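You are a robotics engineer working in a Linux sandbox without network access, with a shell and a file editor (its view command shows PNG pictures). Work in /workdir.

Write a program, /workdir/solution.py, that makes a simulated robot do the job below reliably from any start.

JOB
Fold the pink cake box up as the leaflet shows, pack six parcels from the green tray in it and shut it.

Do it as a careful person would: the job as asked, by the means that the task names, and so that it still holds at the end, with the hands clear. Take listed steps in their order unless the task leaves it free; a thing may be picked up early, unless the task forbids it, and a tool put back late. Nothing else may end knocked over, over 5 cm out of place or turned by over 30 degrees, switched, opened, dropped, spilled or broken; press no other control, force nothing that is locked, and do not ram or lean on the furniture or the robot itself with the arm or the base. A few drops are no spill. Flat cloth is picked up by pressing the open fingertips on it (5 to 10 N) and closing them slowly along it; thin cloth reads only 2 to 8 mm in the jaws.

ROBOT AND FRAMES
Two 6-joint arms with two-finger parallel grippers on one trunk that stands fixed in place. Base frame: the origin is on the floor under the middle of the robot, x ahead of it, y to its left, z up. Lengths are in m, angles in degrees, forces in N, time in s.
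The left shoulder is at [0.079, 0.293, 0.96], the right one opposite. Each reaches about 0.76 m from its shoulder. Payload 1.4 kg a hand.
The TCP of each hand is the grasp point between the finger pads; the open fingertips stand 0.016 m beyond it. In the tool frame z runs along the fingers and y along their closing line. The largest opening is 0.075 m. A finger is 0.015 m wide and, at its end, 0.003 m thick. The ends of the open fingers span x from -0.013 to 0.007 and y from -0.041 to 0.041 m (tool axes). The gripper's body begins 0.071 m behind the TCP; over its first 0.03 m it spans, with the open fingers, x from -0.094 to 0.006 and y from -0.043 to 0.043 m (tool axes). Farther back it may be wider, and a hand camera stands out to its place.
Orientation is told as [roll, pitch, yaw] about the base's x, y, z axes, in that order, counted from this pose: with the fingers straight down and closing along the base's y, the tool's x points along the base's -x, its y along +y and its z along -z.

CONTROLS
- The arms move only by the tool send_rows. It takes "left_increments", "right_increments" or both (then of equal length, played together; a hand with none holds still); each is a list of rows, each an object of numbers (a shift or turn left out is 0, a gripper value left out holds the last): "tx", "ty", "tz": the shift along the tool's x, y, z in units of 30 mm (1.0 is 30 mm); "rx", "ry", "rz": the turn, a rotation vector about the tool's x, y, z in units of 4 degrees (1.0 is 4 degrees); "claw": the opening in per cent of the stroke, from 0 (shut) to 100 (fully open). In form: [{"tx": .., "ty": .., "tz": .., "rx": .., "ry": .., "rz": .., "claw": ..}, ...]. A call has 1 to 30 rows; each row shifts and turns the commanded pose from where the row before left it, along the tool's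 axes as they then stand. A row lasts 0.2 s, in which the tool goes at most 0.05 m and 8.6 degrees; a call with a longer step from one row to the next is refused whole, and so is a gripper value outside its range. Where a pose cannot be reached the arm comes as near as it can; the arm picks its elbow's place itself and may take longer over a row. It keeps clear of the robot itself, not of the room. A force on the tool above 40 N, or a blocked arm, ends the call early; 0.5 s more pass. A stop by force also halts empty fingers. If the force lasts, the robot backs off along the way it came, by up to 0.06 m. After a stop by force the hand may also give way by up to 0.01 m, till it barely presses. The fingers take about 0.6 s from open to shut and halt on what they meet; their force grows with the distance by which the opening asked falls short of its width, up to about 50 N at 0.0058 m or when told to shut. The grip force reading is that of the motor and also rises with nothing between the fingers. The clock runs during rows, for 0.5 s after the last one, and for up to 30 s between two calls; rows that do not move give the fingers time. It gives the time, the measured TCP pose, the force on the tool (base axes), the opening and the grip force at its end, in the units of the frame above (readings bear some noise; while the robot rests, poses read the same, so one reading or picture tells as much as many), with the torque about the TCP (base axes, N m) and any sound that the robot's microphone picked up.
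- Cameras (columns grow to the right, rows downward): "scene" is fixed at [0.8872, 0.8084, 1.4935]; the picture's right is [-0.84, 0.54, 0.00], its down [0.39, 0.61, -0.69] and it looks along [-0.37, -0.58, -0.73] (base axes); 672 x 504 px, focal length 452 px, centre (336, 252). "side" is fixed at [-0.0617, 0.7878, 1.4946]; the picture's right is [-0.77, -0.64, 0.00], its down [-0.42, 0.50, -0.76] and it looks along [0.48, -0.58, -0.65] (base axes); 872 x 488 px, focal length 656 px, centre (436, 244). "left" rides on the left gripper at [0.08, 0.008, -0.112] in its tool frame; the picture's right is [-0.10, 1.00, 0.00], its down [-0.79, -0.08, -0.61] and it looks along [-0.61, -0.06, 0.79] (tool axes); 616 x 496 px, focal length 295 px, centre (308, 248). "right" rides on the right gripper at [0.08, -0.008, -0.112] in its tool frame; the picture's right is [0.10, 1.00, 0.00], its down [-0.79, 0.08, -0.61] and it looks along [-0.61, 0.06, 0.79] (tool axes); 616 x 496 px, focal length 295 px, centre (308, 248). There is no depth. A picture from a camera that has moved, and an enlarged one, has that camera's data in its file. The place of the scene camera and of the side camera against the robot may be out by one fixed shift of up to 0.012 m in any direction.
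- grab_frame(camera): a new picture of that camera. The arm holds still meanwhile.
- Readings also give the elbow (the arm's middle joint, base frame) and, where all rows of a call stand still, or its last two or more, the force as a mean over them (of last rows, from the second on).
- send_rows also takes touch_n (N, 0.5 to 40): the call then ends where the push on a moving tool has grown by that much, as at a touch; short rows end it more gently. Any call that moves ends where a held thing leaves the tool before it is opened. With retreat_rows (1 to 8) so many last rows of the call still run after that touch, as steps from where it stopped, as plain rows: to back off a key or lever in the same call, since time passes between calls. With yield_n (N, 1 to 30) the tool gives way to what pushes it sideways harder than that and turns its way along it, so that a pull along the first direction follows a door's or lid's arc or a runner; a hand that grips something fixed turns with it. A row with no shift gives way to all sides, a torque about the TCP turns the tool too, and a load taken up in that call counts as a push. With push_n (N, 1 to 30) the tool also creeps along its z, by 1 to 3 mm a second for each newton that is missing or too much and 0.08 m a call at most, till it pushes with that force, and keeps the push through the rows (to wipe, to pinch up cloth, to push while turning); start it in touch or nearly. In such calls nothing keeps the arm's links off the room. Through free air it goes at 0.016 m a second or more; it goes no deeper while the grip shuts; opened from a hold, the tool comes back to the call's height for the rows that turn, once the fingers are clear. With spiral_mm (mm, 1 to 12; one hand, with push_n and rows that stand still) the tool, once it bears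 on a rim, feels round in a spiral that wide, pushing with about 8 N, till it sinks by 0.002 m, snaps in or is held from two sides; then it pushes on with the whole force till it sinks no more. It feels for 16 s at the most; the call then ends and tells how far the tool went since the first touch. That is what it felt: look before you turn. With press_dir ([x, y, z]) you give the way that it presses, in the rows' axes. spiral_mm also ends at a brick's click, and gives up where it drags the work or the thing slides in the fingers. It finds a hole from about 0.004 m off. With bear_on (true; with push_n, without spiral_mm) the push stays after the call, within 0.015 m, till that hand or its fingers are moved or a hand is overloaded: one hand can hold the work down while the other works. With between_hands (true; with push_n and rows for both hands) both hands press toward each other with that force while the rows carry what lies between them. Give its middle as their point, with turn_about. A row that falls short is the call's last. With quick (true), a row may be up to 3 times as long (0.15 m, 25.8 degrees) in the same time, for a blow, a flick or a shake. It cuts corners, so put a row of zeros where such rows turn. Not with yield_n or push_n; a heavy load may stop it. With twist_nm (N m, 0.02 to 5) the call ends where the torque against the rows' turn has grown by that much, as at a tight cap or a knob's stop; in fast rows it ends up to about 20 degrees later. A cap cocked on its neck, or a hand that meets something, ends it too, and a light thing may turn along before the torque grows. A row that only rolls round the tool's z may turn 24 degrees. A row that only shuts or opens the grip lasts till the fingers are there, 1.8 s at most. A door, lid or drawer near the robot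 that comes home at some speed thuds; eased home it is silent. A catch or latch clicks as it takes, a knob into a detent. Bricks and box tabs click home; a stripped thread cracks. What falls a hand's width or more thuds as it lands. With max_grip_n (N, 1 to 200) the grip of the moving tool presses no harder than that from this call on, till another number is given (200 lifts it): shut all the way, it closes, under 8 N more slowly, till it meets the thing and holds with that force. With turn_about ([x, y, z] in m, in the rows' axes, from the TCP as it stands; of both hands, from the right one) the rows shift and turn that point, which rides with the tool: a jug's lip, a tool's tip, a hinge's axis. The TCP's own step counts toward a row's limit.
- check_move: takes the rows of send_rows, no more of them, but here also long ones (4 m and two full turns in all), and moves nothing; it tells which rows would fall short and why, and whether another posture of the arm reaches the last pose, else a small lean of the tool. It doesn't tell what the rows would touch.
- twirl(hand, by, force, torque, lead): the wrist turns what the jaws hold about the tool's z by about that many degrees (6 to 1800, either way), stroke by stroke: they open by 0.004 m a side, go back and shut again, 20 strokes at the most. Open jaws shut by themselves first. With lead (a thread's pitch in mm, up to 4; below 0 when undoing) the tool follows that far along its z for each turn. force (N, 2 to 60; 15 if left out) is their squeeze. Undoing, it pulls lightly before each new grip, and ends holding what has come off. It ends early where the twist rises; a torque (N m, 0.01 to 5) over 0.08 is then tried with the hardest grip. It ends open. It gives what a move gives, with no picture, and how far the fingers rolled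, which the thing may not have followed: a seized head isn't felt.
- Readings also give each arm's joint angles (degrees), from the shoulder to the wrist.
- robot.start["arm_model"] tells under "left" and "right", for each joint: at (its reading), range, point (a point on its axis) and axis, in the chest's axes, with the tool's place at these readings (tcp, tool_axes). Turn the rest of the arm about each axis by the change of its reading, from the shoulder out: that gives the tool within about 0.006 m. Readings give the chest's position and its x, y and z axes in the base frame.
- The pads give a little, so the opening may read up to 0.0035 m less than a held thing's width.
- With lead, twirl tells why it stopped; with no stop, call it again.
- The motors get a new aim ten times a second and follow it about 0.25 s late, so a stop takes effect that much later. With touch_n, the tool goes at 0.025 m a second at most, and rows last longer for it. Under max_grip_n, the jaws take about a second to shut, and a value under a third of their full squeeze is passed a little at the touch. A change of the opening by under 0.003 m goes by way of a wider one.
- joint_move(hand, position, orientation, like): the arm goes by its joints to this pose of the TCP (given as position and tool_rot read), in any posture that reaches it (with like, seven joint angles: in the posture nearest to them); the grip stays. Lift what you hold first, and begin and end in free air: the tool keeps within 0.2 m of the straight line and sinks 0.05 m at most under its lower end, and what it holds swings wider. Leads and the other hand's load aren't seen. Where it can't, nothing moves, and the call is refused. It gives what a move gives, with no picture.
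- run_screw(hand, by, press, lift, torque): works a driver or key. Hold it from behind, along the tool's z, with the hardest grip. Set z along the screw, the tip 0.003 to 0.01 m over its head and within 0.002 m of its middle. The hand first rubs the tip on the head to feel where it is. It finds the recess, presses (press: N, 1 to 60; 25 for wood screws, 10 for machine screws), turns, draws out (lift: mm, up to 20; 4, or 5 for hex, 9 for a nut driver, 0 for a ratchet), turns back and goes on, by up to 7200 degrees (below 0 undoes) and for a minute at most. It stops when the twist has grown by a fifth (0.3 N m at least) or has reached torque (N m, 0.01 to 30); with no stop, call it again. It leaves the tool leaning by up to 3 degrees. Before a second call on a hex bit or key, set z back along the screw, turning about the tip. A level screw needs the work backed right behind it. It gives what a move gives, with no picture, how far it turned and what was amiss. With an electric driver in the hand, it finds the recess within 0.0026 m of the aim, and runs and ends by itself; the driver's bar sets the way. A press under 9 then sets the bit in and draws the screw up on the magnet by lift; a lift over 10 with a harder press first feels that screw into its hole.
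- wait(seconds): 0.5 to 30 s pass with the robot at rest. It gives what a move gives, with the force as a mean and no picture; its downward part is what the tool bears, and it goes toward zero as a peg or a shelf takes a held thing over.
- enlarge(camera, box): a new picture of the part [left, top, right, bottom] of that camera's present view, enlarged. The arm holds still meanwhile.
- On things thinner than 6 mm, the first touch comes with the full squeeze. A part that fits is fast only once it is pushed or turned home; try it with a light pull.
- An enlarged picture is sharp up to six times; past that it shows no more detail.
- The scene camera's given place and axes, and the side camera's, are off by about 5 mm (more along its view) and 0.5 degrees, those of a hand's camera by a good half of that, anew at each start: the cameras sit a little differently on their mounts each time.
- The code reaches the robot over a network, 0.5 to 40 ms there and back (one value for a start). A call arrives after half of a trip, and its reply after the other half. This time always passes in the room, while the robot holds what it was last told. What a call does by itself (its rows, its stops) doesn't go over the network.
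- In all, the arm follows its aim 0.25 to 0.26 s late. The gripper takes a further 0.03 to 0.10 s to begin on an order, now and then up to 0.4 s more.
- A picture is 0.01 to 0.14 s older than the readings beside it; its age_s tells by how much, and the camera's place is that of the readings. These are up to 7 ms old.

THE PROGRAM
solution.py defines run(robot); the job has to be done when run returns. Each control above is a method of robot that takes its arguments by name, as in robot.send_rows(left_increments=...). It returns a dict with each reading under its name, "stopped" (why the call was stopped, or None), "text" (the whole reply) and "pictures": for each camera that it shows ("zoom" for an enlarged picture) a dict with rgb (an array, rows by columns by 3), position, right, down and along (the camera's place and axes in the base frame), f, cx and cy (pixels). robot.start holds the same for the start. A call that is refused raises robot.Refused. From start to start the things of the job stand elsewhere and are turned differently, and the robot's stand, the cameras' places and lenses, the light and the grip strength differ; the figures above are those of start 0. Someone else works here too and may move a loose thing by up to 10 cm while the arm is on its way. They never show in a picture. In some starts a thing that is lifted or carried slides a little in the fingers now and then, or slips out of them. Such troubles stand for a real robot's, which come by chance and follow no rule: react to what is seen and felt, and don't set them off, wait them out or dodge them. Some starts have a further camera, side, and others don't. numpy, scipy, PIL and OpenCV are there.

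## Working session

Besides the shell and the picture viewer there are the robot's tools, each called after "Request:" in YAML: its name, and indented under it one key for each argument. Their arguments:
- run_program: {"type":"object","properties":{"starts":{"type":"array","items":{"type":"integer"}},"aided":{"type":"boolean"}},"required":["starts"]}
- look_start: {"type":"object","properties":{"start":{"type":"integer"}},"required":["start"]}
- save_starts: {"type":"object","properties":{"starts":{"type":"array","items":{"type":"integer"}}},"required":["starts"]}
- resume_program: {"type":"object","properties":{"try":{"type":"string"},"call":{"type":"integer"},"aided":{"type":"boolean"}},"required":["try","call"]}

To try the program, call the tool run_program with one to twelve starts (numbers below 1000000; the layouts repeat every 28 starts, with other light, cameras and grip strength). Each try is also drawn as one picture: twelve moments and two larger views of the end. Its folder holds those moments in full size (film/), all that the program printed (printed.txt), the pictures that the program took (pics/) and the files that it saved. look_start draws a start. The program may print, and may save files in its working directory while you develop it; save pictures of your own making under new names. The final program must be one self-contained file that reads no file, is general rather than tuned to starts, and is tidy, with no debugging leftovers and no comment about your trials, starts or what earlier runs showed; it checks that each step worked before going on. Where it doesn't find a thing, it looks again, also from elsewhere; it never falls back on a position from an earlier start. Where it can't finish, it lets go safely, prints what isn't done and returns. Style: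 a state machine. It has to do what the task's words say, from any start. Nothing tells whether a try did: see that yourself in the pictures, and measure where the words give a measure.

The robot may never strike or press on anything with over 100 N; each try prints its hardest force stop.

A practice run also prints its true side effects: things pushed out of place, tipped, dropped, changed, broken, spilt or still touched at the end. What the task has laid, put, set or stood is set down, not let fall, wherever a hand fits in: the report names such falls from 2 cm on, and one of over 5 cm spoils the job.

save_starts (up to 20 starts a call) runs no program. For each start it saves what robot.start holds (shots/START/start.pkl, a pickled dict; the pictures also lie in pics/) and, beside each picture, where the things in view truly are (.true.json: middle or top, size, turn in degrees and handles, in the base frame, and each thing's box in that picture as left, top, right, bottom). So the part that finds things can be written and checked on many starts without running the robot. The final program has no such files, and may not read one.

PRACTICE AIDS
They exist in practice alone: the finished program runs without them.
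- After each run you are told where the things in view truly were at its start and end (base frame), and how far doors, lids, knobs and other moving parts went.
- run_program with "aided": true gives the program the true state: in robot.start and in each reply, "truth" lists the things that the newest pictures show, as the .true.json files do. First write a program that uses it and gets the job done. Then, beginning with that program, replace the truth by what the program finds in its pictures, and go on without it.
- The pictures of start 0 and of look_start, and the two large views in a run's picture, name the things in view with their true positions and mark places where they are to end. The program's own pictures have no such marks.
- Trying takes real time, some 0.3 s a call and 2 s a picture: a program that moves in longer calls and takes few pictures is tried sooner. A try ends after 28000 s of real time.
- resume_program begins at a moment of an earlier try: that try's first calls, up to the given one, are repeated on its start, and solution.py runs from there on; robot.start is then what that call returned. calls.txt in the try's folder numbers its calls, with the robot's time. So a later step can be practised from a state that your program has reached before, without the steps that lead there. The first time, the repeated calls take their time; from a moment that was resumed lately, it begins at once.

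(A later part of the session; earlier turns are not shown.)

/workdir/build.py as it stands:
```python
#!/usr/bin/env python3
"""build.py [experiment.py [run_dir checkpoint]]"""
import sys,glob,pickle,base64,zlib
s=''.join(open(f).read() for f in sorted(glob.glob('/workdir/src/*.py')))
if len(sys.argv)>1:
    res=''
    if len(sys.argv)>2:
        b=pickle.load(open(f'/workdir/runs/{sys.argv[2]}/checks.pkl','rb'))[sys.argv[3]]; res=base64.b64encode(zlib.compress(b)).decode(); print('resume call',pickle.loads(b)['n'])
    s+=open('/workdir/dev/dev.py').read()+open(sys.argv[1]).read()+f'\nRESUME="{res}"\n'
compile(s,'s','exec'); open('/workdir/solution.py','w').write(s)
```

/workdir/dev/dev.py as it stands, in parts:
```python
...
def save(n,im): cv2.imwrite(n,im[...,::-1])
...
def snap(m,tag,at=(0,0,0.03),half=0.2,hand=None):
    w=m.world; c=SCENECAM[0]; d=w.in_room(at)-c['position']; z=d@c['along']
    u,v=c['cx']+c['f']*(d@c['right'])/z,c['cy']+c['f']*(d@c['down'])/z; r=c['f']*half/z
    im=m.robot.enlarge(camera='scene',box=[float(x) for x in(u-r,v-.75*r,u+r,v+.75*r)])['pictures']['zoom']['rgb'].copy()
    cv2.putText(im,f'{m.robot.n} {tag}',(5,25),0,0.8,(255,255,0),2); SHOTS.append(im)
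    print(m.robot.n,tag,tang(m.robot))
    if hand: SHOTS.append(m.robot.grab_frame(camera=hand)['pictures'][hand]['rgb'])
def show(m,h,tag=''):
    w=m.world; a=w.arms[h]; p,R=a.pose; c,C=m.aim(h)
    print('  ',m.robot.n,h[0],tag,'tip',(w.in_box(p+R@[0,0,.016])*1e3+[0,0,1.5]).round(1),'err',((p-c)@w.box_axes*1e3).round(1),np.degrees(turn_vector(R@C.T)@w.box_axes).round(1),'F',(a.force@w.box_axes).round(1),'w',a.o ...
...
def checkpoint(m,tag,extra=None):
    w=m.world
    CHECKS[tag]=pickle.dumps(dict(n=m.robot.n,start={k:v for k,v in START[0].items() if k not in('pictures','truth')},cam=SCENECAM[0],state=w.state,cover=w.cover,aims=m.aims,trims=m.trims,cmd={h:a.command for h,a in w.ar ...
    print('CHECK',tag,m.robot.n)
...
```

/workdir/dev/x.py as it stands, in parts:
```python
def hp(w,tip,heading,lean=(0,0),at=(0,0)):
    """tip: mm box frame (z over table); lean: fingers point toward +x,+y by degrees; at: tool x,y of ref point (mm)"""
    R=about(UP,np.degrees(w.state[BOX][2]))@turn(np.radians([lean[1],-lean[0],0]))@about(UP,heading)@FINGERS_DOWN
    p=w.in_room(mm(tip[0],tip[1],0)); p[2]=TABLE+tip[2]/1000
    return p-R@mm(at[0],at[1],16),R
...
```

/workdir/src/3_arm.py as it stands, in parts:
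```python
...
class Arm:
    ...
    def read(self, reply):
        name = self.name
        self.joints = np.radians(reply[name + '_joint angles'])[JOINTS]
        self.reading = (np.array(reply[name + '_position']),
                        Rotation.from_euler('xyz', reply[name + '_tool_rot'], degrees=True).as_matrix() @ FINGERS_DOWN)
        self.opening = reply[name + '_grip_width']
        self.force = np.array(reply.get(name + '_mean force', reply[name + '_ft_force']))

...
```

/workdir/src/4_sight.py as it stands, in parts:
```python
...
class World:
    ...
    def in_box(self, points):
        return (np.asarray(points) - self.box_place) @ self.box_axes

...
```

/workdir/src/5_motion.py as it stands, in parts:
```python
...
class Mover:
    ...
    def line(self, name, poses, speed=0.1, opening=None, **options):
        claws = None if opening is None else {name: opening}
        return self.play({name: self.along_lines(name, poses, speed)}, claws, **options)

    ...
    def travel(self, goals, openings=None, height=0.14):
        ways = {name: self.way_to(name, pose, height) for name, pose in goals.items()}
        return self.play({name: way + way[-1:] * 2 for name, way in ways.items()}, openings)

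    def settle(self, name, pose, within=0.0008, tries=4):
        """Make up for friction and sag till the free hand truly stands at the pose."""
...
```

```bash
cd /workdir; cat src/4_sight.py src/5_motion.py
```

```text
# ---------------------------------------------------------------- seeing
HINGES = [name for name in PANELS if name != 'floor']
# The state that the pictures keep up to date: errors of both arms and of the scene camera, the box's
# turn and place, the angles of its creases, and the play in the arm at the latest picture.
ERRORS = {'left': slice(0, 48), 'right': slice(48, 96)}
SCENE, BOX, CREASES, PLAY = slice(96, 102), slice(102, 108), slice(108, 122), slice(122, 128)
STATES = 128


def sample(image, pixels):
    pixels = (np.atleast_3d(pixels) if pixels.ndim > 2 else pixels[None]).astype(np.float32) - 0.5
    return cv2.remap(image, pixels[..., 0], pixels[..., 1], cv2.INTER_LINEAR, borderMode=cv2.BORDER_REPLICATE)


class View:
    """A picture, and where its camera stood."""

    def __init__(self, world, camera, picture):
        self.world, self.arm = world, world.arms.get(camera)
        self.rgb, self.f = picture['rgb'], picture['f']
        self.centre = np.array([picture['cx'], picture['cy']])
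        self.given = (np.array(picture['position']),
                      nearest_rotation(np.column_stack([picture[k] for k in ('right', 'down', 'along')])))
        self.log = np.log(self.rgb.astype(np.float32) + 25)
        self.locate()
        self.hidden = self.behind_robot()

    def locate(self):
        """Update the camera's true pose, and how it turns and shifts with the state."""
        state, slopes = self.world.state, np.zeros((6, STATES))
        if self.arm is None:
            self.axes, self.place = turn(state[SCENE][:3]) @ self.given[1], self.given[0] + state[SCENE][3:]
            slopes[:, SCENE] = np.eye(6)
        else:
            arm, first = self.arm, ERRORS[self.arm.name].start
            place, axes = arm.corrected(*self.given)
            tcp, tool, points, joint_axes, links = arm.true_chain(arm.joints)
            mount, play = arm.errors[MOUNT], state[PLAY]
            place, axes = place + tool @ mount[3:], turn(tool @ mount[:3]) @ axes
            self.place = tcp + turn(play[:3]) @ (place - tcp) + play[3:]
            self.axes = turn(play[:3]) @ axes
            for i, torque in enumerate(arm.weight_torques(arm.joints)):
                k = first + 6 * i
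                slopes[:3, k:k + 3] = slopes[3:, k + 3:k + 6] = links[i]
                slopes[3:, k:k + 3] = cross(links[i].T, place - points[i]).T
                slopes[:, first + SAG.start + i] = torque * np.r_[joint_axes[i], cross(joint_axes[i], place - points[i])]
            k = first + MOUNT.start
            slopes[:3, k:k + 3] = slopes[3:, k + 3:k + 6] = tool
            slopes[:, PLAY] = np.eye(6)
            slopes[3:, PLAY.start:PLAY.start + 3] = cross(np.eye(3), place - tcp).T
        self.slopes = slopes

    def depth(self, points):
        return (points - self.place) @ self.axes[:, 2]

    def project(self, points):
        seen = (points - self.place) @ self.axes
        return self.centre + self.f * seen[..., :2] / np.maximum(seen[..., 2:], 0.004)

    def on_level(self, pixels, height):
        """Where the rays of these pixels meet a level plane."""
        rays = np.concatenate([(pixels - self.centre) / self.f, np.ones_like(pixels[..., :1])], -1) @ self.axes.T
        return self.place + rays * (height - self.place[2]) / np.minimum(rays[..., 2:], -1e-3)

    def pixel_slopes(self, points, normals):
        """Pixels that the points move along the normals for each metre in the room."""
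        seen = (points - self.place) @ self.axes
        slope = np.column_stack([normals, -(normals * seen[:, :2]).sum(1) / seen[:, 2]]) * self.f / seen[:, 2:]
        return slope @ self.axes.T

    def behind_robot(self):
        mask = np.zeros(self.rgb.shape[:2], np.uint8)
        for arm in self.world.arms.values():
            for body in arm.bodies()[:4 if arm is self.arm else None]:
                if (self.depth(body) > 0.02).all() or arm is self.arm:
                    corners = np.clip(self.project(body), -5000, 5000).astype(np.int32)
                    cv2.fillConvexPoly(mask, cv2.convexHull(corners), 1)
        return cv2.dilate(mask, np.ones((13, 13))) > 0

    def shows(self, points):
        """Which of the points lie in the picture and not behind the robot."""
        pixels, (height, width) = self.project(points), self.hidden.shape
        shown = (self.depth(points) > 0.03) & (pixels > 3).all(1) & (pixels < [width - 3, height - 3]).all(1)
        shown[shown] = ~self.hidden[pixels[shown, 1].astype(int), pixels[shown, 0].astype(int)]
        return shown


class World:
    """What is known of the arms' errors and of the box; every picture refines it (a Kalman filter)."""

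    def __init__(self, start):
        self.state, self.cover = np.zeros(STATES), np.zeros((STATES, STATES))
        self.arms = {name: Arm(name, start, self.state[part]) for name, part in ERRORS.items()}
        for name, part in ERRORS.items():
            self.cover[part, part] = self.arms[name].error_spread()
        self.doubt(SCENE, [np.radians(0.6)] * 3 + [0.01] * 3)
        self.doubt(BOX, [1e-3] * 3 + [1e-4] * 3)
        self.doubt(CREASES, [0.3] * len(HINGES))
        self.state[BOX.stop - 1] = TABLE + CARD / 2

    def doubt(self, part, spread):
        self.cover[part, part] += np.diag(np.square(spread))

    def box_may_move(self, distance, degrees):
        self.doubt(BOX, [0, 0, np.radians(degrees), distance, distance, 0])

    def expect(self, hinge, angle, spread):
        k = CREASES.start + HINGES.index(hinge)
        self.state[k], self.cover[k], self.cover[:, k] = angle, 0, 0
        self.cover[k, k] = spread ** 2

    @property
    def angles(self):
        return dict(zip(HINGES, self.state[CREASES]))

    @property
    def box_axes(self):
        tilt_x, tilt_y, yaw = self.state[BOX][:3]
        return turn([tilt_x, tilt_y, 0]) @ turn([0, 0, yaw])

    @property
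    def box_place(self):
        return self.state[BOX][3:].copy()

    def in_room(self, points):
        return self.box_place + np.asarray(points) @ self.box_axes.T

    def in_box(self, points):
        return (np.asarray(points) - self.box_place) @ self.box_axes

    def frames(self, angles=None):
        axes, place = self.box_axes, self.box_place
        return {name: (axes @ fold, place + axes @ shift)
                for name, (fold, shift) in panel_frames(angles or self.angles).items()}

    def edges(self, view, frames, which=slice(None)):
        """Edge points on the card's face toward the camera: place, pixel, pixel normal, and whether seen."""
        owner = EDGE_OWNER[which]
        folds, shifts = (np.array(v)[owner] for v in zip(*frames.values()))
        points = np.einsum('nij,nj->ni', folds, EDGE_PLACE[which]) + shifts
        outward, face = np.einsum('nij,nj->ni', folds, EDGE_NORMAL[which]), folds[:, :, 2]
        rays = view.place - points
        facing = (rays * face).sum(1) / np.linalg.norm(rays, axis=1)
        points = points + face * np.sign(facing)[:, None] * CARD / 2
        pixels = view.project(points)
        along = view.project(points + 1e-4 * cross(face, outward)) - pixels
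        normals = along[:, ::-1] * [1, -1] / (np.linalg.norm(along, axis=1, keepdims=True) + 1e-12)
        normals *= np.sign((normals * (view.project(points + 1e-4 * outward) - pixels)).sum(1))[:, None]
        seen = view.shows(points) & (np.abs(facing) > 0.1)
        for index, (name, (fold, shift)) in enumerate(frames.items()):
            eye, ends = (view.place - shift) @ fold, (points - shift) @ fold
            through = seen & (owner != index) & (ends[:, 2] * eye[2] < 0)
            share = ends[through, 2:] / (ends[through, 2:] - eye[2])
            seen[through] = ~inside(PANELS[name][3], ends[through] + share * (eye - ends[through]))
        return points, pixels, normals, seen

    def edge_slopes(self, view, frames, points, normals, owner):
        """How far the edge points move along their pixel normals with each part of the state."""
        pull = view.pixel_slopes(points, normals)
        slopes = -np.hstack([cross(points - view.place, pull), pull]) @ view.slopes
        slopes[:, BOX] = np.hstack([cross(points - self.box_place, pull), pull])
        for index, name in enumerate(PANELS):
            mine = owner == index
            while PANELS[name][0] and mine.any():
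                (fold, shift), (parent, hinge, out, _) = frames[name], PANELS[name]
                motion = cross(fold @ cross(out, UP), points[mine] - fold @ hinge - shift)
                slopes[mine, CREASES.start + HINGES.index(name)] = np.radians((motion * pull[mine]).sum(1))
                name = parent
        return slopes

    def fresh_play(self):
        self.state[PLAY], self.cover[PLAY], self.cover[:, PLAY] = 0, 0, 0
        self.doubt(PLAY, [np.radians(0.12)] * 3 + [0.0004] * 3)

    def fit_box(self, view, reaches=(12, 12, 8, 8, 5, 5, 3, 3, 3)):
        """Lay the model's edges on those in the picture. Returns the share found and the number looked for."""
        self.fresh_play()
        before, known = self.state.copy(), np.linalg.inv(self.cover)
        pinkness = cv2.GaussianBlur(np.clip(view.log[..., 2] - view.log[..., 1], -0.3, 0.08), (0, 0), 2)
        blue = cv2.GaussianBlur(view.log[..., 2], (0, 0), 0.7)
        for reach in reaches:
            view.locate()
            frames = self.frames()
            points, pixels, normals, seen = self.edges(view, frames)
            if seen.sum() < 20:
                self.state[:] = before
                return 0., 0
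            image, clear = (pinkness, 0.02) if reach > 6 else (blue, 0.05)
            offsets, strengths = find_steps(image, pixels[seen], normals[seen], reach)
            slopes = self.edge_slopes(view, frames, points[seen], normals[seen], EDGE_OWNER[seen])
            trust, step = np.clip(strengths / clear, 0, 1), np.zeros(STATES)
            for _ in range(5):
                misses = offsets - slopes @ step
                weights = trust / (1 + (4 * misses / reach) ** 2) ** 2 / (reach / 2.5) ** 2
                information = known + slopes.T @ (slopes * weights[:, None])
                step = np.linalg.solve(information, slopes.T @ (weights * offsets) - known @ (self.state - before))
            self.state += step
        self.cover = np.linalg.inv(information)
        self.cover = (self.cover + self.cover.T) / 2
        view.locate()
        return np.mean((np.abs(misses) < 1.2) & (trust > 0.5)), seen.sum()

    def aim_roughly(self, view, degrees):
        """Turn a camera of uncertain aim till the card's outline falls on pink."""
        pinkness = cv2.GaussianBlur(np.clip(view.log[..., 2] - view.log[..., 1], -0.3, 0.08), (0, 0), 2.5)
        _, pixels, normals, seen = self.edges(view, self.frames())
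        rays = np.column_stack([(pixels[seen] - view.centre) / view.f, np.ones(seen.sum())])
        steps = np.radians(np.arange(-degrees, degrees + 0.1))

        def score(change):
            turned = rays @ turn(change)
            moved = view.centre + view.f * turned[:, :2] / turned[:, 2:]
            return (sample(pinkness, moved - 4 * normals[seen]) - sample(pinkness, moved + 4 * normals[seen])).sum()

        if seen.sum() > 20:
            best = max(((a, b, c) for a in steps for b in steps for c in np.radians([-3, 0, 3])), key=score)
            self.measure(view.slopes[:3], view.axes @ best, np.radians(1.5))
            view.locate()

    def measure(self, slopes, misses, spread):
        gain = self.cover @ slopes.T @ np.linalg.inv(slopes @ self.cover @ slopes.T + spread ** 2 * np.eye(len(misses)))
        self.state += gain @ misses
        self.cover = self.cover - gain @ slopes @ self.cover

    def fit_fingertips(self, view):
        """Find the open fingertips in a hand's own picture: they tell how its camera is mounted."""
        arm, found = view.arm, 0
        grey = cv2.GaussianBlur(view.log.mean(2), (0, 0), 0.8)
        for side in (1, -1):
            self.fresh_play()
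            view.locate()
            tcp, tool = arm.pose
            corners = (mm((5, 7.2, -10), (5, 2.7, 15), (5, 2, 16), (5, 0.4, 16), (4, 0, 16), (-6, 0, 16), (-18, 0, 3))
                       + [0, arm.opening / 2, 0]) * [1, side, 1]
            pixels = view.project(tcp + corners @ tool.T)
            line = np.vstack([np.linspace(a, b, n + 2)[1:-1] for a, b, n in zip(pixels, pixels[1:], (10, 2, 4, 2, 6, 4))])
            normals = np.vstack([[unit([(b - a)[1], (a - b)[0]])] * n
                                 for a, b, n in zip(pixels, pixels[1:], (10, 2, 4, 2, 6, 4))]) * -side
            shift = np.zeros(2)
            for reach, pitch in ((24, 1), (1.5, 0.125)):
                shifts = shift + np.stack(np.meshgrid(*[np.arange(-reach, reach + 0.01, pitch)] * 2), -1).reshape(-1, 2)
                moved = line + shifts[:, None]
                contrast = sample(grey, moved + normals) - sample(grey, moved - normals)
                score = np.minimum(contrast, 0.25 if pitch == 1 else 9).mean(1)
                shift = shifts[score.argmax()]
            if np.percentile(contrast[score.argmax()], 15) > 0.15:
                apex = np.repeat([tcp + tool @ corners[2]], 2, 0)
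                pull = view.pixel_slopes(apex, np.eye(2))
                slopes, k = np.zeros((2, STATES)), ERRORS[arm.name].start + MOUNT.start
                slopes[:, k:k + 6] = -np.hstack([cross(apex - view.place, pull) @ tool, pull @ tool])
                self.measure(slopes, shift, 0.5)
                found += 1
        view.locate()
        return found


def find_steps(image, pixels, normals, reach):
    """Along each normal, how far off the image falls most steeply, and by how much."""
    steps = np.arange(-reach, reach + 0.1, 0.5)
    profile = sample(image, pixels[:, None] + steps[:, None] * normals[:, None])
    falls, steps = profile[:, :-2] - profile[:, 2:], steps[1:-1]
    best = np.clip((falls * np.exp(-0.5 * (steps / reach) ** 2)).argmax(1), 1, len(steps) - 2)
    left, middle, right = (falls[np.arange(len(best)), best + k] for k in (-1, 0, 1))
    between = np.clip(0.5 * (left - right) / np.minimum(left - 2 * middle + right, -1e-9), -1, 1)
    return steps[best] + 0.5 * between, middle


def table_grid(pitch):
    """Points of a map of the table, rows along x and columns along y."""
    x, y = np.meshgrid(np.arange(0.0, 0.96, pitch), np.arange(-0.7, 0.85, pitch), indexing='ij')
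    return np.stack([x, y, np.full_like(x, TABLE + CARD)], -1)


def find_blank(views, pitch=0.005):
    """Place, turn and quality of the flat blank's best match in a map of what is pink."""
    grid = table_grid(pitch)
    votes = np.zeros(grid.shape[:2], np.float32)
    for view in views:
        red, green, blue = np.moveaxis(sample(view.log, view.project(grid)), -1, 0)
        pink = np.minimum((blue - green + 0.08) / 0.1, (red - green - 0.05) / 0.1)
        pink = np.where(green > np.log(262), (blue - green + 0.05) / 0.05, pink)
        votes += np.clip(pink, -1, 1) * view.shows(grid.reshape(-1, 3)).reshape(votes.shape)
    votes, half, best = np.clip(votes, -1, 1), int(0.37 / pitch), (-np.inf,)
    padded = np.pad(votes, half)
    for yaw in range(0, 360, 3):
        shape = np.zeros((2 * half + 1,) * 2, np.uint8)
        for *_, outline in PANELS.values():
            corners = outline @ about(UP, yaw)[:2, :2].T / pitch + half
            cv2.fillPoly(shape, [np.round(corners[:, ::-1] * 16).astype(np.int32)], 1, shift=4)
        stencil = 2 * shape.astype(np.float32) - cv2.dilate(shape, np.ones((9, 9)))
        scores = cv2.matchTemplate(padded, stencil, cv2.TM_CCORR) / np.abs(stencil).sum()
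        if scores.max() > best[0]:
            best = scores.max(), grid[np.unravel_index(scores.argmax(), scores.shape)], yaw
    return best[1], (best[2] + 180) % 360 - 180, best[0]


# ---------------------------------------------------------------- moving
def between(start, end, share):
    (p0, r0), (p1, r1) = start, end
    return p0 + share * (p1 - p0), r0 @ turn(share * turn_vector(r0.T @ r1))


def pose_gap(start, end):
    return np.linalg.norm(end[0] - start[0]), np.degrees(np.linalg.norm(turn_vector(start[1].T @ end[1])))


def raised(pose, height):
    return pose[0] + height * UP, pose[1]


class Mover:
    """Takes true poses of the hands and turns them into rows."""

    def __init__(self, robot, world):
        self.robot, self.world, self.arms = robot, world, world.arms
        self.aims = {name: arm.joints.copy() for name, arm in self.arms.items()}
        self.trims = {name: np.zeros(3) for name in self.arms}
        self.reply = robot.start

    def call(self, control, **arguments):
        reply = getattr(self.robot, control)(**arguments)
        if 'left_position' in reply:
            self.reply = reply
            for arm in self.arms.values():
                arm.read(reply)
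        return reply

    def rest(self, seconds=0.5):
        self.call('wait', seconds=seconds)

    def view(self, camera):
        return View(self.world, camera, self.call('grab_frame', camera=camera)['pictures'][camera])

    def aim(self, name):
        """The true pose that the hand was last sent to."""
        return self.arms[name].true_chain(self.aims[name])[:2]

    def resume_from_reading(self, name):
        arm = self.arms[name]
        arm.command, self.aims[name], self.trims[name] = arm.reading, arm.joints.copy(), np.zeros(3)

    def along_lines(self, name, poses, speed=0.1, seed=None):
        """Joint angles for each row of a way along straight lines through the poses."""
        arm, joints = self.arms[name], self.aims[name] if seed is None else seed
        way, start = [], arm.true_chain(joints)[:2]
        for end in poses:
            distance, degrees = pose_gap(start, end)
            count = max(1, int(np.ceil(max(distance / (0.2 * speed), degrees / min(7., 100 * speed)) - 0.05)))
            for share in np.arange(1, count + 1) / count:
                last, joints = joints, arm.solve(*between(start, end, share), joints)
                if joints is None or np.abs(joints - last).max() > 0.6:
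                    raise Trouble(f'the {name} hand cannot reach {np.round(end[0], 3)}')
                way.append(joints)
            start = end
        return way

    def along_joints(self, name, start, end):
        chain, way = self.arms[name].chain, [start]
        for share in np.linspace(0, 1, 121)[1:]:
            joints = start + share * (end - start)
            distance, degrees = pose_gap(chain(way[-1])[:2], chain(joints)[:2])
            if distance > 0.036 or degrees > 6 or share == 1:
                way.append(joints)
        return way[1:]

    def play(self, ways, claws=None, **options):
        """Send the hands along their ways of joint angles together. Returns why they were stopped, if so."""
        length = max(map(len, ways.values()))
        for first in range(0, length, 30):
            rows = {}
            for name, way in ways.items():
                arm, rows[name] = self.arms[name], []
                claw = np.atleast_1d((claws or {}).get(name, []))
                for k in range(first, min(first + 30, length)):
                    self.aims[name] = way[min(k, len(way) - 1)]
                    (p0, r0), (p1, r1) = arm.command, arm.chain(self.aims[name])[:2]
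                    arm.command = p1 + self.trims[name], r1
                    values = np.r_[(arm.command[0] - p0) @ r0 / 0.03, np.degrees(turn_vector(r0.T @ r1)) / 4]
                    row = dict(zip(('tx', 'ty', 'tz', 'rx', 'ry', 'rz'), map(float, values)))
                    if len(claw):
                        row['claw'] = float(np.clip(100 * claw[min(k, len(claw) - 1)] / STROKE, 0, 100))
                    rows[name].append(row)
            reply = self.call('send_rows', **{name + '_increments': r for name, r in rows.items()}, **options)
            stopped = reply['stopped'] or ('out of reach' if 'out of reach' in reply['text'] else None)
            for name in ways:
                distance, degrees = pose_gap(self.arms[name].command, self.arms[name].reading)
                if stopped or distance > 0.03 or degrees > 12:
                    self.resume_from_reading(name)
                    stopped = stopped or 'the arm did not follow'
            if stopped:
                return stopped
        return None

    def line(self, name, poses, speed=0.1, opening=None, **options):
        claws = None if opening is None else {name: opening}
        return self.play({name: self.along_lines(name, poses, speed)}, claws, **options)

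    def grip(self, name, opening, **options):
        return self.play({name: [self.aims[name]]}, {name: opening}, **options)

    def way_to(self, name, pose, height=0.14):
        """Up, over by the joints, and down to the pose."""
        arm, start = self.arms[name], self.aim(name)
        goal = arm.solve(*pose)
        if goal is None:
            raise Trouble(f'the {name} hand cannot reach {np.round(pose[0], 3)}')
        up, down = self.way_up(name, self.aims[name], height), self.way_up(name, goal, height)
        return up[1:] + self.along_joints(name, up[-1], down[-1]) + down[-2::-1]

    def way_up(self, name, joints, height):
        arm, way = self.arms[name], [joints]
        tcp, tool = arm.true_chain(joints)[:2]
        rise = TABLE + height - tcp[2]
        for lift in np.linspace(0, rise, int(np.ceil(max(rise, 0) / 0.025)) + 1)[1:]:
            higher = arm.solve(tcp + lift * UP, tool, way[-1])
            way.append(way[-1] + [0, -0.06, 0, 0, 0, 0] if higher is None else higher)
        return way

    def travel(self, goals, openings=None, height=0.14):
        ways = {name: self.way_to(name, pose, height) for name, pose in goals.items()}
        return self.play({name: way + way[-1:] * 2 for name, way in ways.items()}, openings)

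    def settle(self, name, pose, within=0.0008, tries=4):
        """Make up for friction and sag till the free hand truly stands at the pose."""
        arm = self.arms[name]
        for _ in range(tries):
            miss = pose[0] - arm.pose[0]
            if np.linalg.norm(miss) < within:
                break
            self.trims[name] = self.trims[name] + 0.8 * np.clip(self.aim(name)[0] - arm.pose[0], -0.01, 0.01)
            self.line(name, [pose, pose])
        return np.linalg.norm(pose[0] - arm.pose[0])
```

```bash
cd /workdir; cat dev/dev.py dev/common.py dev/lib.py; ls dev runs; cat dev/x.py | tail -80
```

```text
# ======== dev only
import pickle, base64, zlib
np.set_printoptions(suppress=True,linewidth=200,precision=2)
def save(n,im): cv2.imwrite(n,im[...,::-1])
class Spy:
    def __init__(s,robot,n=0): s._r=robot; s.n=n; s.start=robot.start; s.Refused=robot.Refused; s.log=[]; s.truth=None
    def __getattr__(s,k):
        f=getattr(s._r,k)
        def g(**a):
            r=f(**a); s.n+=1
            s.log.append((s.n,k,{x:y for x,y in a.items()},{x:y for x,y in r.items() if x not in('pictures',)}))
            if r.get('truth'): s.truth=r['truth']
            if r.get('stopped'): print('  STOP',s.n,r['stopped'])
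            for l in r['text'].split('\n'):
                if not l.startswith(('left_','right_','chest','time','taken')) and 'joints allow' not in l and 'times; it' not in l: print('  >',s.n,l[:200])
            return r
        return g
def tang(spy):
    return ' '.join('%s=%d'%(''.join(w[0] for w in t['name'].split()[3:]),t['now']) for t in spy.truth or [] if 'now' in t and abs(t['now'])>0.5)+' | '+str([(t['centre'],t['yaw'],t['tilt']) for t in spy.truth or [] if t['name']=='pink cake box'])
SHOTS=[]
def snap(m,tag,at=(0,0,0.03),half=0.2,hand=None):
    w=m.world; c=SCENECAM[0]; d=w.in_room(at)-c['position']; z=d@c['along']
    u,v=c['cx']+c['f']*(d@c['right'])/z,c['cy']+c['f']*(d@c['down'])/z; r=c['f']*half/z
    im=m.robot.enlarge(camera='scene',box=[float(x) for x in(u-r,v-.75*r,u+r,v+.75*r)])['pictures']['zoom']['rgb'].copy()
    cv2.putText(im,f'{m.robot.n} {tag}',(5,25),0,0.8,(255,255,0),2); SHOTS.append(im)
    print(m.robot.n,tag,tang(m.robot))
    if hand: SHOTS.append(m.robot.grab_frame(camera=hand)['pictures'][hand]['rgb'])
def show(m,h,tag=''):
    w=m.world; a=w.arms[h]; p,R=a.pose; c,C=m.aim(h)
    print('  ',m.robot.n,h[0],tag,'tip',(w.in_box(p+R@[0,0,.016])*1e3+[0,0,1.5]).round(1),'err',((p-c)@w.box_axes*1e3).round(1),np.degrees(turn_vector(R@C.T)@w.box_axes).round(1),'F',(a.force@w.box_axes).round(1),'w',a.opening,m.reply[h+'_finger_force'])
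def grid(ims,n=3,size=(600,450)):
    ims=[cv2.resize(i,size,interpolation=cv2.INTER_AREA) for i in ims]; ims+= [ims[0]*0]*(-len(ims)%n)
    return np.vstack([np.hstack(ims[i:i+n]) for i in range(0,len(ims),n)])
SCENECAM=[]; CHECKS={}
def checkpoint(m,tag,extra=None):
    w=m.world
    CHECKS[tag]=pickle.dumps(dict(n=m.robot.n,start={k:v for k,v in START[0].items() if k not in('pictures','truth')},cam=SCENECAM[0],state=w.state,cover=w.cover,aims=m.aims,trims=m.trims,cmd={h:a.command for h,a in w.arms.items()},reply={k:v for k,v in m.reply.items() if k not in('pictures','truth')},extra=extra))
    print('CHECK',tag,m.robot.n)
START=[]
def begin(robot):
    if RESUME:
        d=pickle.loads(zlib.decompress(base64.b64decode(RESUME))); spy=Spy(robot,d['n']); START.append(d['start']); SCENECAM.append(d['cam'])
        w=World(d['start']); w.state[:]=d['state']; w.cover=d['cover']; m=Mover(spy,w); m.aims=d['aims']; m.trims=d['trims']; m.reply=d['reply']
        for h,a in w.arms.items(): a.read(d['reply']); a.command=d['cmd'][h]
        return m,d['extra']
    spy=Spy(robot); START.append(robot.start); SCENECAM.append({k:v for k,v in robot.start['pictures']['scene'].items() if k!='rgb'})
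    return Mover(spy,World(robot.start)),None
def finish(m):
    for k in range(0,len(SHOTS),9): save(f'shots{k//9}.png',grid(SHOTS[k:k+9]))
    pickle.dump(CHECKS,open('checks.pkl','wb')); pickle.dump(m.robot.log,open('log.pkl','wb'))
    print('\n'*1500)
def run(robot):
    m,extra=begin(robot)
    try: experiment(m,extra)
    except Exception:
        import traceback; print(traceback.format_exc()[-1200:])
    finally: finish(m)

def hp(w,tip,heading,lean=(0,0),at=(0,0)):
    """tip: mm box frame (z over table); lean: fingers point toward +x,+y by degrees; at: tool x,y of ref point (mm)"""
    R=about(UP,np.degrees(w.state[BOX][2]))@turn(np.radians([lean[1],-lean[0],0]))@about(UP,heading)@FINGERS_DOWN
    p=w.in_room(mm(tip[0],tip[1],0)); p[2]=TABLE+tip[2]/1000
    return p-R@mm(at[0],at[1],16),R
def park(m,h):
    s=1 if h=='left' else -1
    m.travel({h:(np.array([0.28,s*0.42,0.93]),about(UP,s*25)@FINGERS_DOWN)})
def calibrate(m):
    w=m.world; st=m.robot.start
    v=View(w,'scene',st['pictures']['scene'])
    p,y,s=find_blank([v]+[View(w,h,st['pictures'][h]) for h in('left','right')])
    w.state[BOX][2:5]=[np.radians(y),*p[:2]]; w.box_may_move(0.015,4); print(w.fit_box(v))
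    for h,o,L in (('right','left',[((-40,-110,130),60,(10,15)),((-20,-80,90),100,(20,25)),((-60,-100,70),0,(10,0)),((-20,-40,70),50,(25,25))]),
                  ('left','right',[((-40,60,130),-60,(10,0)),((-80,0,80),0,(-10,0)),((-100,20,70),-90,(25,0)),((-20,150,90),50,(0,0)),((-100,20,70),-90,(0,0))])):
        park(m,o); n=0
        for tip,hd,lean in L:
            try: m.travel({h:hp(w,tip,hd,lean)},{h:STROKE},height=0.08)
            except Trouble as e: print(e); continue
            m.rest(); v=m.view(h)
            if n<2: w.fit_fingertips(v); w.aim_roughly(v,7-4*n)
            p0=w.in_box(w.arms[h].pose[0]); f=w.fit_box(v); n+=1
            print(h,'%.2f %d'%f,(w.in_box(w.arms[h].pose[0])-p0)*1e3)
import glob,pickle,sys,time
for _f in sorted(glob.glob('/workdir/src/*.py')): exec(compile(open(_f).read(),_f,'exec'))
np.set_printoptions(suppress=True,linewidth=200,precision=2)
def save(n,im): cv2.imwrite(n,im[...,::-1])
def overlay(w,v):
    im=v.rgb.copy(); _,px,_,seen=w.edges(v,w.frames())
    for u in px[seen]: cv2.circle(im,(int(u[0]),int(u[1])),1,(0,0,255),-1)
    cs,_=cv2.findContours(v.hidden.astype('u1'),cv2.RETR_LIST,cv2.CHAIN_APPROX_SIMPLE); cv2.drawContours(im,cs,-1,(0,255,0),1)
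    return im
def grid(ims,n=3,size=None):
    size=size or ims[0].shape[1::-1]
    ims=[cv2.resize(i,size,interpolation=cv2.INTER_AREA) for i in ims]; ims+= [ims[0]*0]*(-len(ims)%n)
    return np.vstack([np.hstack(ims[i:i+n]) for i in range(0,len(ims),n)])
dev:
a1.py
a2.py
a3.py
a4.py
base.py
common.py
dev.py
e1.py
e2.py
e3.py
e4.py
fit0.py
lib.py
model.py
x.py

runs:
003_start21
004_start7
005_start12
006_start0
007_start18
007_start4
008_start18
009_start18
010_start18

def hp(w,tip,heading,lean=(0,0),at=(0,0)):
    """tip: mm box frame (z over table); lean: fingers point toward +x,+y by degrees; at: tool x,y of ref point (mm)"""
    R=about(UP,np.degrees(w.state[BOX][2]))@turn(np.radians([lean[1],-lean[0],0]))@about(UP,heading)@FINGERS_DOWN
    p=w.in_room(mm(tip[0],tip[1],0)); p[2]=TABLE+tip[2]/1000
    return p-R@mm(at[0],at[1],16),R
def park(m,h):
    s=1 if h=='left' else -1
    m.travel({h:(np.array([0.28,s*0.42,0.93]),about(UP,s*25)@FINGERS_DOWN)})
def calibrate(m):
    w=m.world; st=m.robot.start
    v=View(w,'scene',st['pictures']['scene'])
    p,y,s=find_blank([v]+[View(w,h,st['pictures'][h]) for h in('left','right')])
    w.state[BOX][2:5]=[np.radians(y),*p[:2]]; w.box_may_move(0.015,4); print(w.fit_box(v))
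    for h,o,L in (('right','left',[((-40,-110,130),60,(10,15)),((-20,-80,90),100,(20,25)),((-60,-100,70),0,(10,0)),((-20,-40,70),50,(25,25))]),
                  ('left','right',[((-40,60,130),-60,(10,0)),((-80,0,80),0,(-10,0)),((-100,20,70),-90,(25,0)),((-20,150,90),50,(0,0)),((-100,20,70),-90,(0,0))])):
        park(m,o); n=0
        for tip,hd,lean in L:
            try: m.travel({h:hp(w,tip,hd,lean)},{h:STROKE},height=0.08)
            except Trouble as e: print(e); continue
            m.rest(); v=m.view(h)
            if n<2: w.fit_fingertips(v); w.aim_roughly(v,7-4*n)
            p0=w.in_box(w.arms[h].pose[0]); f=w.fit_box(v); n+=1
            print(h,'%.2f %d'%f,(w.in_box(w.arms[h].pose[0])-p0)*1e3)
def experiment(m,extra):
    w=m.world
    m.travel({'left':hp(w,(-160,70,60),-90)},{'left':0.0})
    Q=lambda z:hp(w,(60,-75,z),80,(0,30))
    m.travel({'right':Q(15)},{'right':0.0}); m.settle('right',Q(15)); m.line('right',[Q(-3)]*3,speed=.03); show(m,'right')
    checkpoint(m,'held')
    h='left'
    for lean,op,at,off in ((0,0.0,(0,3),0),(30,0.05,(0,-25),0)):
        T=lambda x,z:hp(w,(x,70,z),-90,(lean,0),at)
        m.line(h,[T(-160,40),T(-150,10)],opening=op); m.settle(h,T(-150,10)); show(m,h)
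        z0=1.0+(1.5 if lean else 0)
        m.line(h,[T(-150,z0)]*3,speed=.03); show(m,h)
        m.line(h,[T(-140,z0)]*3,speed=.03); show(m,h)
        snap(m,'touch',(-0.1,0.03,0.03),0.13)
        for a in (10,25,50):
            P=T(-94.55-45*np.cos(np.radians(a)),45*np.sin(np.radians(a))+z0); m.line(h,[P,P],speed=.02); show(m,h,str(a)); snap(m,str(a),(-0.1,0.03,0.03),0.13)
        m.line(h,[T(-165,30)]); snap(m,'released',(-0.1,0.03,0.03),0.13)
        if [t for t in m.robot.truth if t['name'].endswith('left side')][0]['now']>5: break
```

View /workdir/start0/pics/000_side.png

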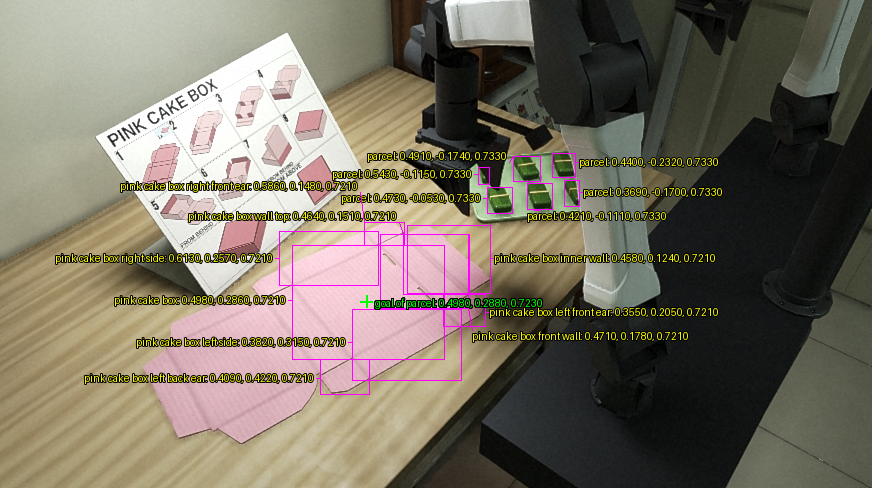

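```bash
cd /workdir; ./p 010 | head -80; ls pics
```

```text
/workdir/runs/010_start18
   33 r  tip [ 58.6 -75.6   3.2] err [-1.4 -0.5  6.2] [-0.3  0.3 -0.7] F [-3.2 -3.  10.2] w 0.0 40.4
CHECK held 33
   36 l  tip [-152.9   69.6    9.4] err [ 0.2 -0.4 -0.6] [0.3 0.2 0.3] F [ 1.7 -2.2 -1.5] w 0.0 39.8
   37 l  tip [-153.9   71.1    1.2] err [-0.8  1.   0.3] [0.4 0.3 0.3] F [-0.8  0.2  5.4] w 0.0 40.1
   38 l  tip [-152.6   71.7    1.7] err [-9.   1.5  0.7] [0.6 2.  1.1] F [-4.4  0.6  4.6] w 0.0 40.4
39 touch  | [([0.433, 0.112, 0.721], 5.0, 0)]
   40 l 10 tip [-143.9   68.6    6.4] err [-1.9 -1.3 -2.4] [-0.3  0.4  0.5] F [-0.5  0.2 -1.5] w 0.0 39.7
41 10  | [([0.433, 0.112, 0.721], 5.0, 0)]
   42 l 25 tip [-138.9   67.9   17.7] err [-0.4 -2.  -2.3] [-0.3  0.3  0.5] F [-0.6 -0.7 -2.4] w 0.0 40.6
43 25  | [([0.433, 0.112, 0.721], 5.0, 0)]
   44 l 50 tip [-127.6   69.1   33. ] err [-1.  -0.8 -2.5] [-0.3  0.3  0.5] F [-1.  -0.5 -2.6] w 0.0 39.6
45 50  | [([0.433, 0.113, 0.721], 5.0, 0)]
47 released  | [([0.433, 0.113, 0.721], 5.0, 0)]
   52 l  tip [-128.7   69.6   22.1] err [-0.1 -0.3 -0.3] [-0.4  0.7  0.4] F [ 0.7 -1.4 -1.7] w 0.0498 0.0
   53 l  tip [-129.4   71.    16.8] err [-0.9  1.   1.9] [-0.2  0.8  0.4] F [-0.4 -0.5  2. ] w 0.0498 0.1
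   54 l  tip [-119.2   73.2   16.6] err [-0.7  3.1  1.7] [0.1 0.5 0.8] F [-2.1  1.3  1.9] w 0.0498 0.1
55 touch  | [([0.434, 0.114, 0.722], 4.0, 0)]
   56 l 10 tip [-116.4   70.5   22.8] err [0.9 0.5 0. ] [-0.4  0.1  0.6] F [ 0.2 -1.3 -3.2] w 0.0498 0.0
57 10  | [([0.434, 0.114, 0.721], 4.0, 0)]
   58 l 25 tip [-111.8   70.7   35.5] err [1.9 0.6 1.5] [-0.2 -0.1  0.7] F [-0.4  0.2 -2.7] w 0.0498 0.1
59 25  | [([0.434, 0.114, 0.721], 4.0, 0)]
   60 l 50 tip [-100.6   71.9   50.7] err [1.2 1.8 1.2] [-0.1 -0.2  0.6] F [-0.8 -0.4 -2.9] w 0.0498 0.1
61 50  | [([0.434, 0.114, 0.721], 4.0, 0)]
63 released  | [([0.434, 0.114, 0.721], 4.0, 0)]
g.png
rect.png
sheet0.png
sheet12.png
sheet24.png
shots0.png
shots1.png
```

View /workdir/pics/shots0.png

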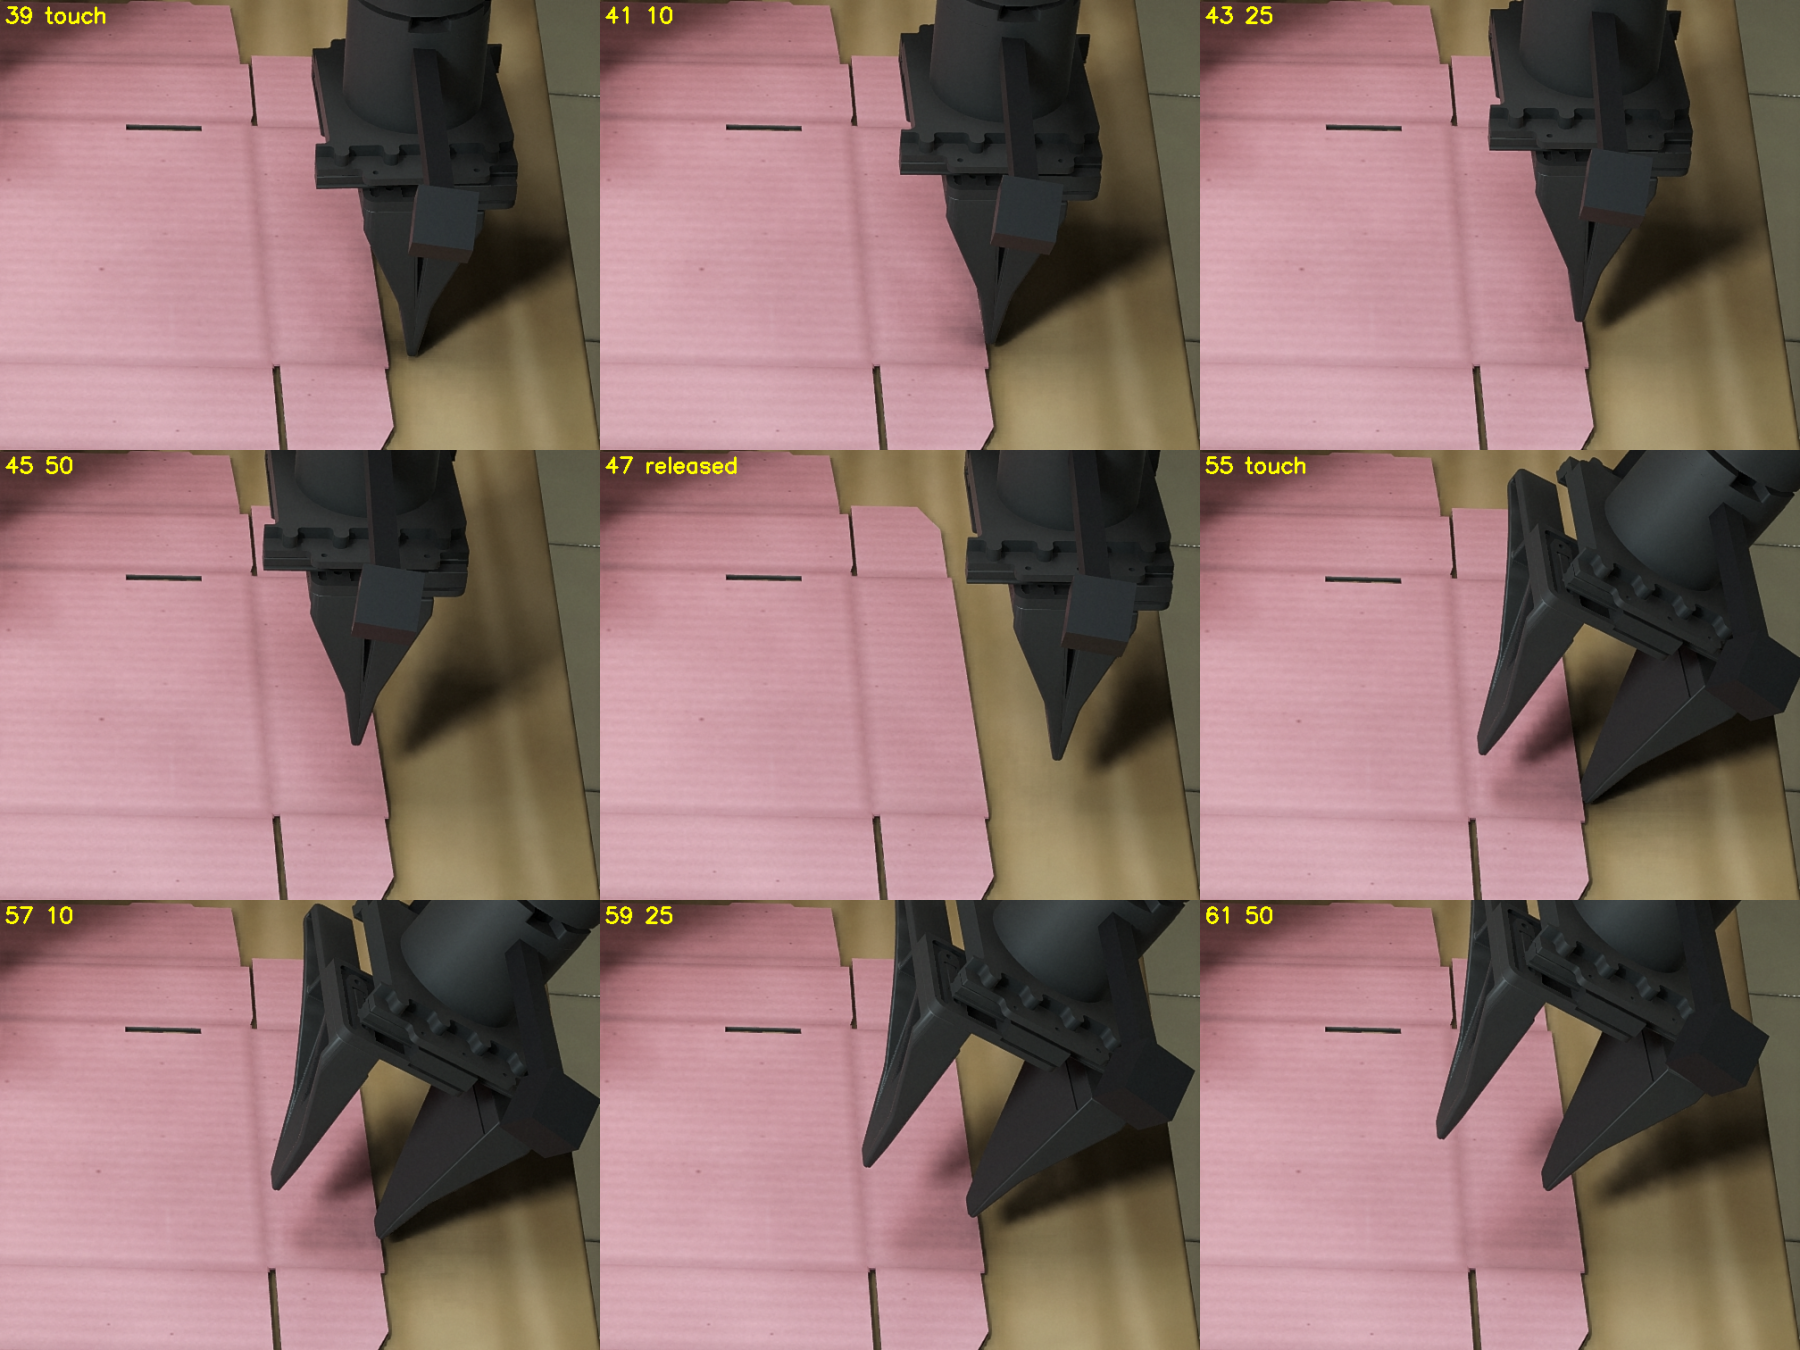

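```bash
cd /workdir; python3 - <<'E'
s=open('dev/dev.py').read()
s=s.replace("def save(n,im)","LOG=[]\ndef print(*a): LOG.append(' '.join(map(str,a)))\ndef save(n,im)",1)
s=s.replace("    print('\\n'*1500)\n","    open('log.txt','w').write('\\n'.join(LOG)+'\\n')\n")
s=s.replace("""def grid(""","""def tips(m,h,tag=''):
    w=m.world; a=w.arms[h]; p,R=a.pose
    print('  ',m.robot.n,h[0],tag,*[(w.in_box(p+R@[0,s*a.opening/2,.016])*1e3+[0,0,1.5]).round(1) for s in(1,-1)],'F',(a.force@w.box_axes).round(1),'w',a.opening,m.reply[h+'_finger_force'])
def grid(""",1)
s=s.replace("size=(600,450)","size=(480,360)")
open('dev/dev.py','w').write(s)
E
cat > p <<'E'
#!/bin/bash
d=$(ls -d /workdir/runs/* | tail -1); [ -n "$1" ] && d=$(ls -d /workdir/runs/$1* | tail -1); echo $d; cat $d/log.txt | cut -c1-${W:-200}; rm -f /workdir/pics/shots*; cp $d/shots*.png /workdir/pics/ 2>/dev/null
E
cat > b <<'E'
#!/bin/bash
cd /workdir; cat dev/common.py dev/$1.py > dev/x.py; ./build.py dev/x.py $2 $3
E
chmod +x p b
cat > dev/e5.py <<'E'
def now(m,part): return [t for t in m.robot.truth if t['name'].endswith(part)][0]['now']
def experiment(m,extra):
    w=m.world; h='left'; Y=-20
    # one-handed
    A=np.array([-91.,Y,3]); op=58
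    def P(tilt,dz,op,dx=0): return hp(w,(A[0]+dx,Y,A[2]+dz),-90,(tilt,0),(0,op/2))
    m.travel({h:P(3,20,op)},{h:op/1000},height=0.08); m.settle(h,P(3,8,op)); m.line(h,[P(3,8,op)]*2); m.settle(h,P(3,8,op)); tips(m,h,'above')
    m.line(h,[P(3,-5,op)]*3,speed=.03); tips(m,h,'pressed')
    m.line(h,[P(3,-5,52)]*8,speed=.01,opening=0.0,max_grip_n=10); tips(m,h,'shut'); snap(m,'shut',(-0.1,-0.02,0.03),0.13)
    for t in (-5,-15,-30):
        m.line(h,[P(t,-5,52)]*3,speed=.03); tips(m,h,str(t)); snap(m,str(t),(-0.1,-0.02,0.03),0.13)
    m.line(h,[P(-30,10,65),P(-30,30,65)],opening=0.065,max_grip_n=200); snap(m,'released',(-0.1,-0.02,0.03),0.13)
    checkpoint(m,'one')
    if now(m,'left side')>5: return
    m.travel({'left':hp(w,(-170,Y,60),90,(20,0))},{'left':0.05})
    Q=lambda z:hp(w,(85,Y,z),70,(0,30))
    m.travel({'right':Q(15)},{'right':0.0}); m.settle('right',Q(15)); m.line('right',[Q(-4)]*3,speed=.03); show(m,'right')
    T=lambda x,z:hp(w,(x,Y,z),90,(20,0),(0,25))
    m.line(h,[T(-160,40),T(-150,8)]); m.settle(h,T(-150,8)); tips(m,h)
    z0=2.2
    m.line(h,[T(-150,z0)]*3,speed=.03); m.settle(h,T(-150,z0)); tips(m,h)
    m.line(h,[T(-135,z0)]*3,speed=.03); tips(m,h)
    snap(m,'touch',(-0.1,-0.02,0.03),0.13)
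    for a in (10,25,50):
        P=T(-94.55-40*np.cos(np.radians(a)),40*np.sin(np.radians(a))+z0); m.line(h,[P,P],speed=.02); tips(m,h,str(a)); snap(m,str(a),(-0.1,-0.02,0.03),0.13)
    m.line(h,[T(-165,30)]); snap(m,'released',(-0.1,-0.02,0.03),0.13)
E
./b e5 008_start18 cal
```

```text
resume call 29
```

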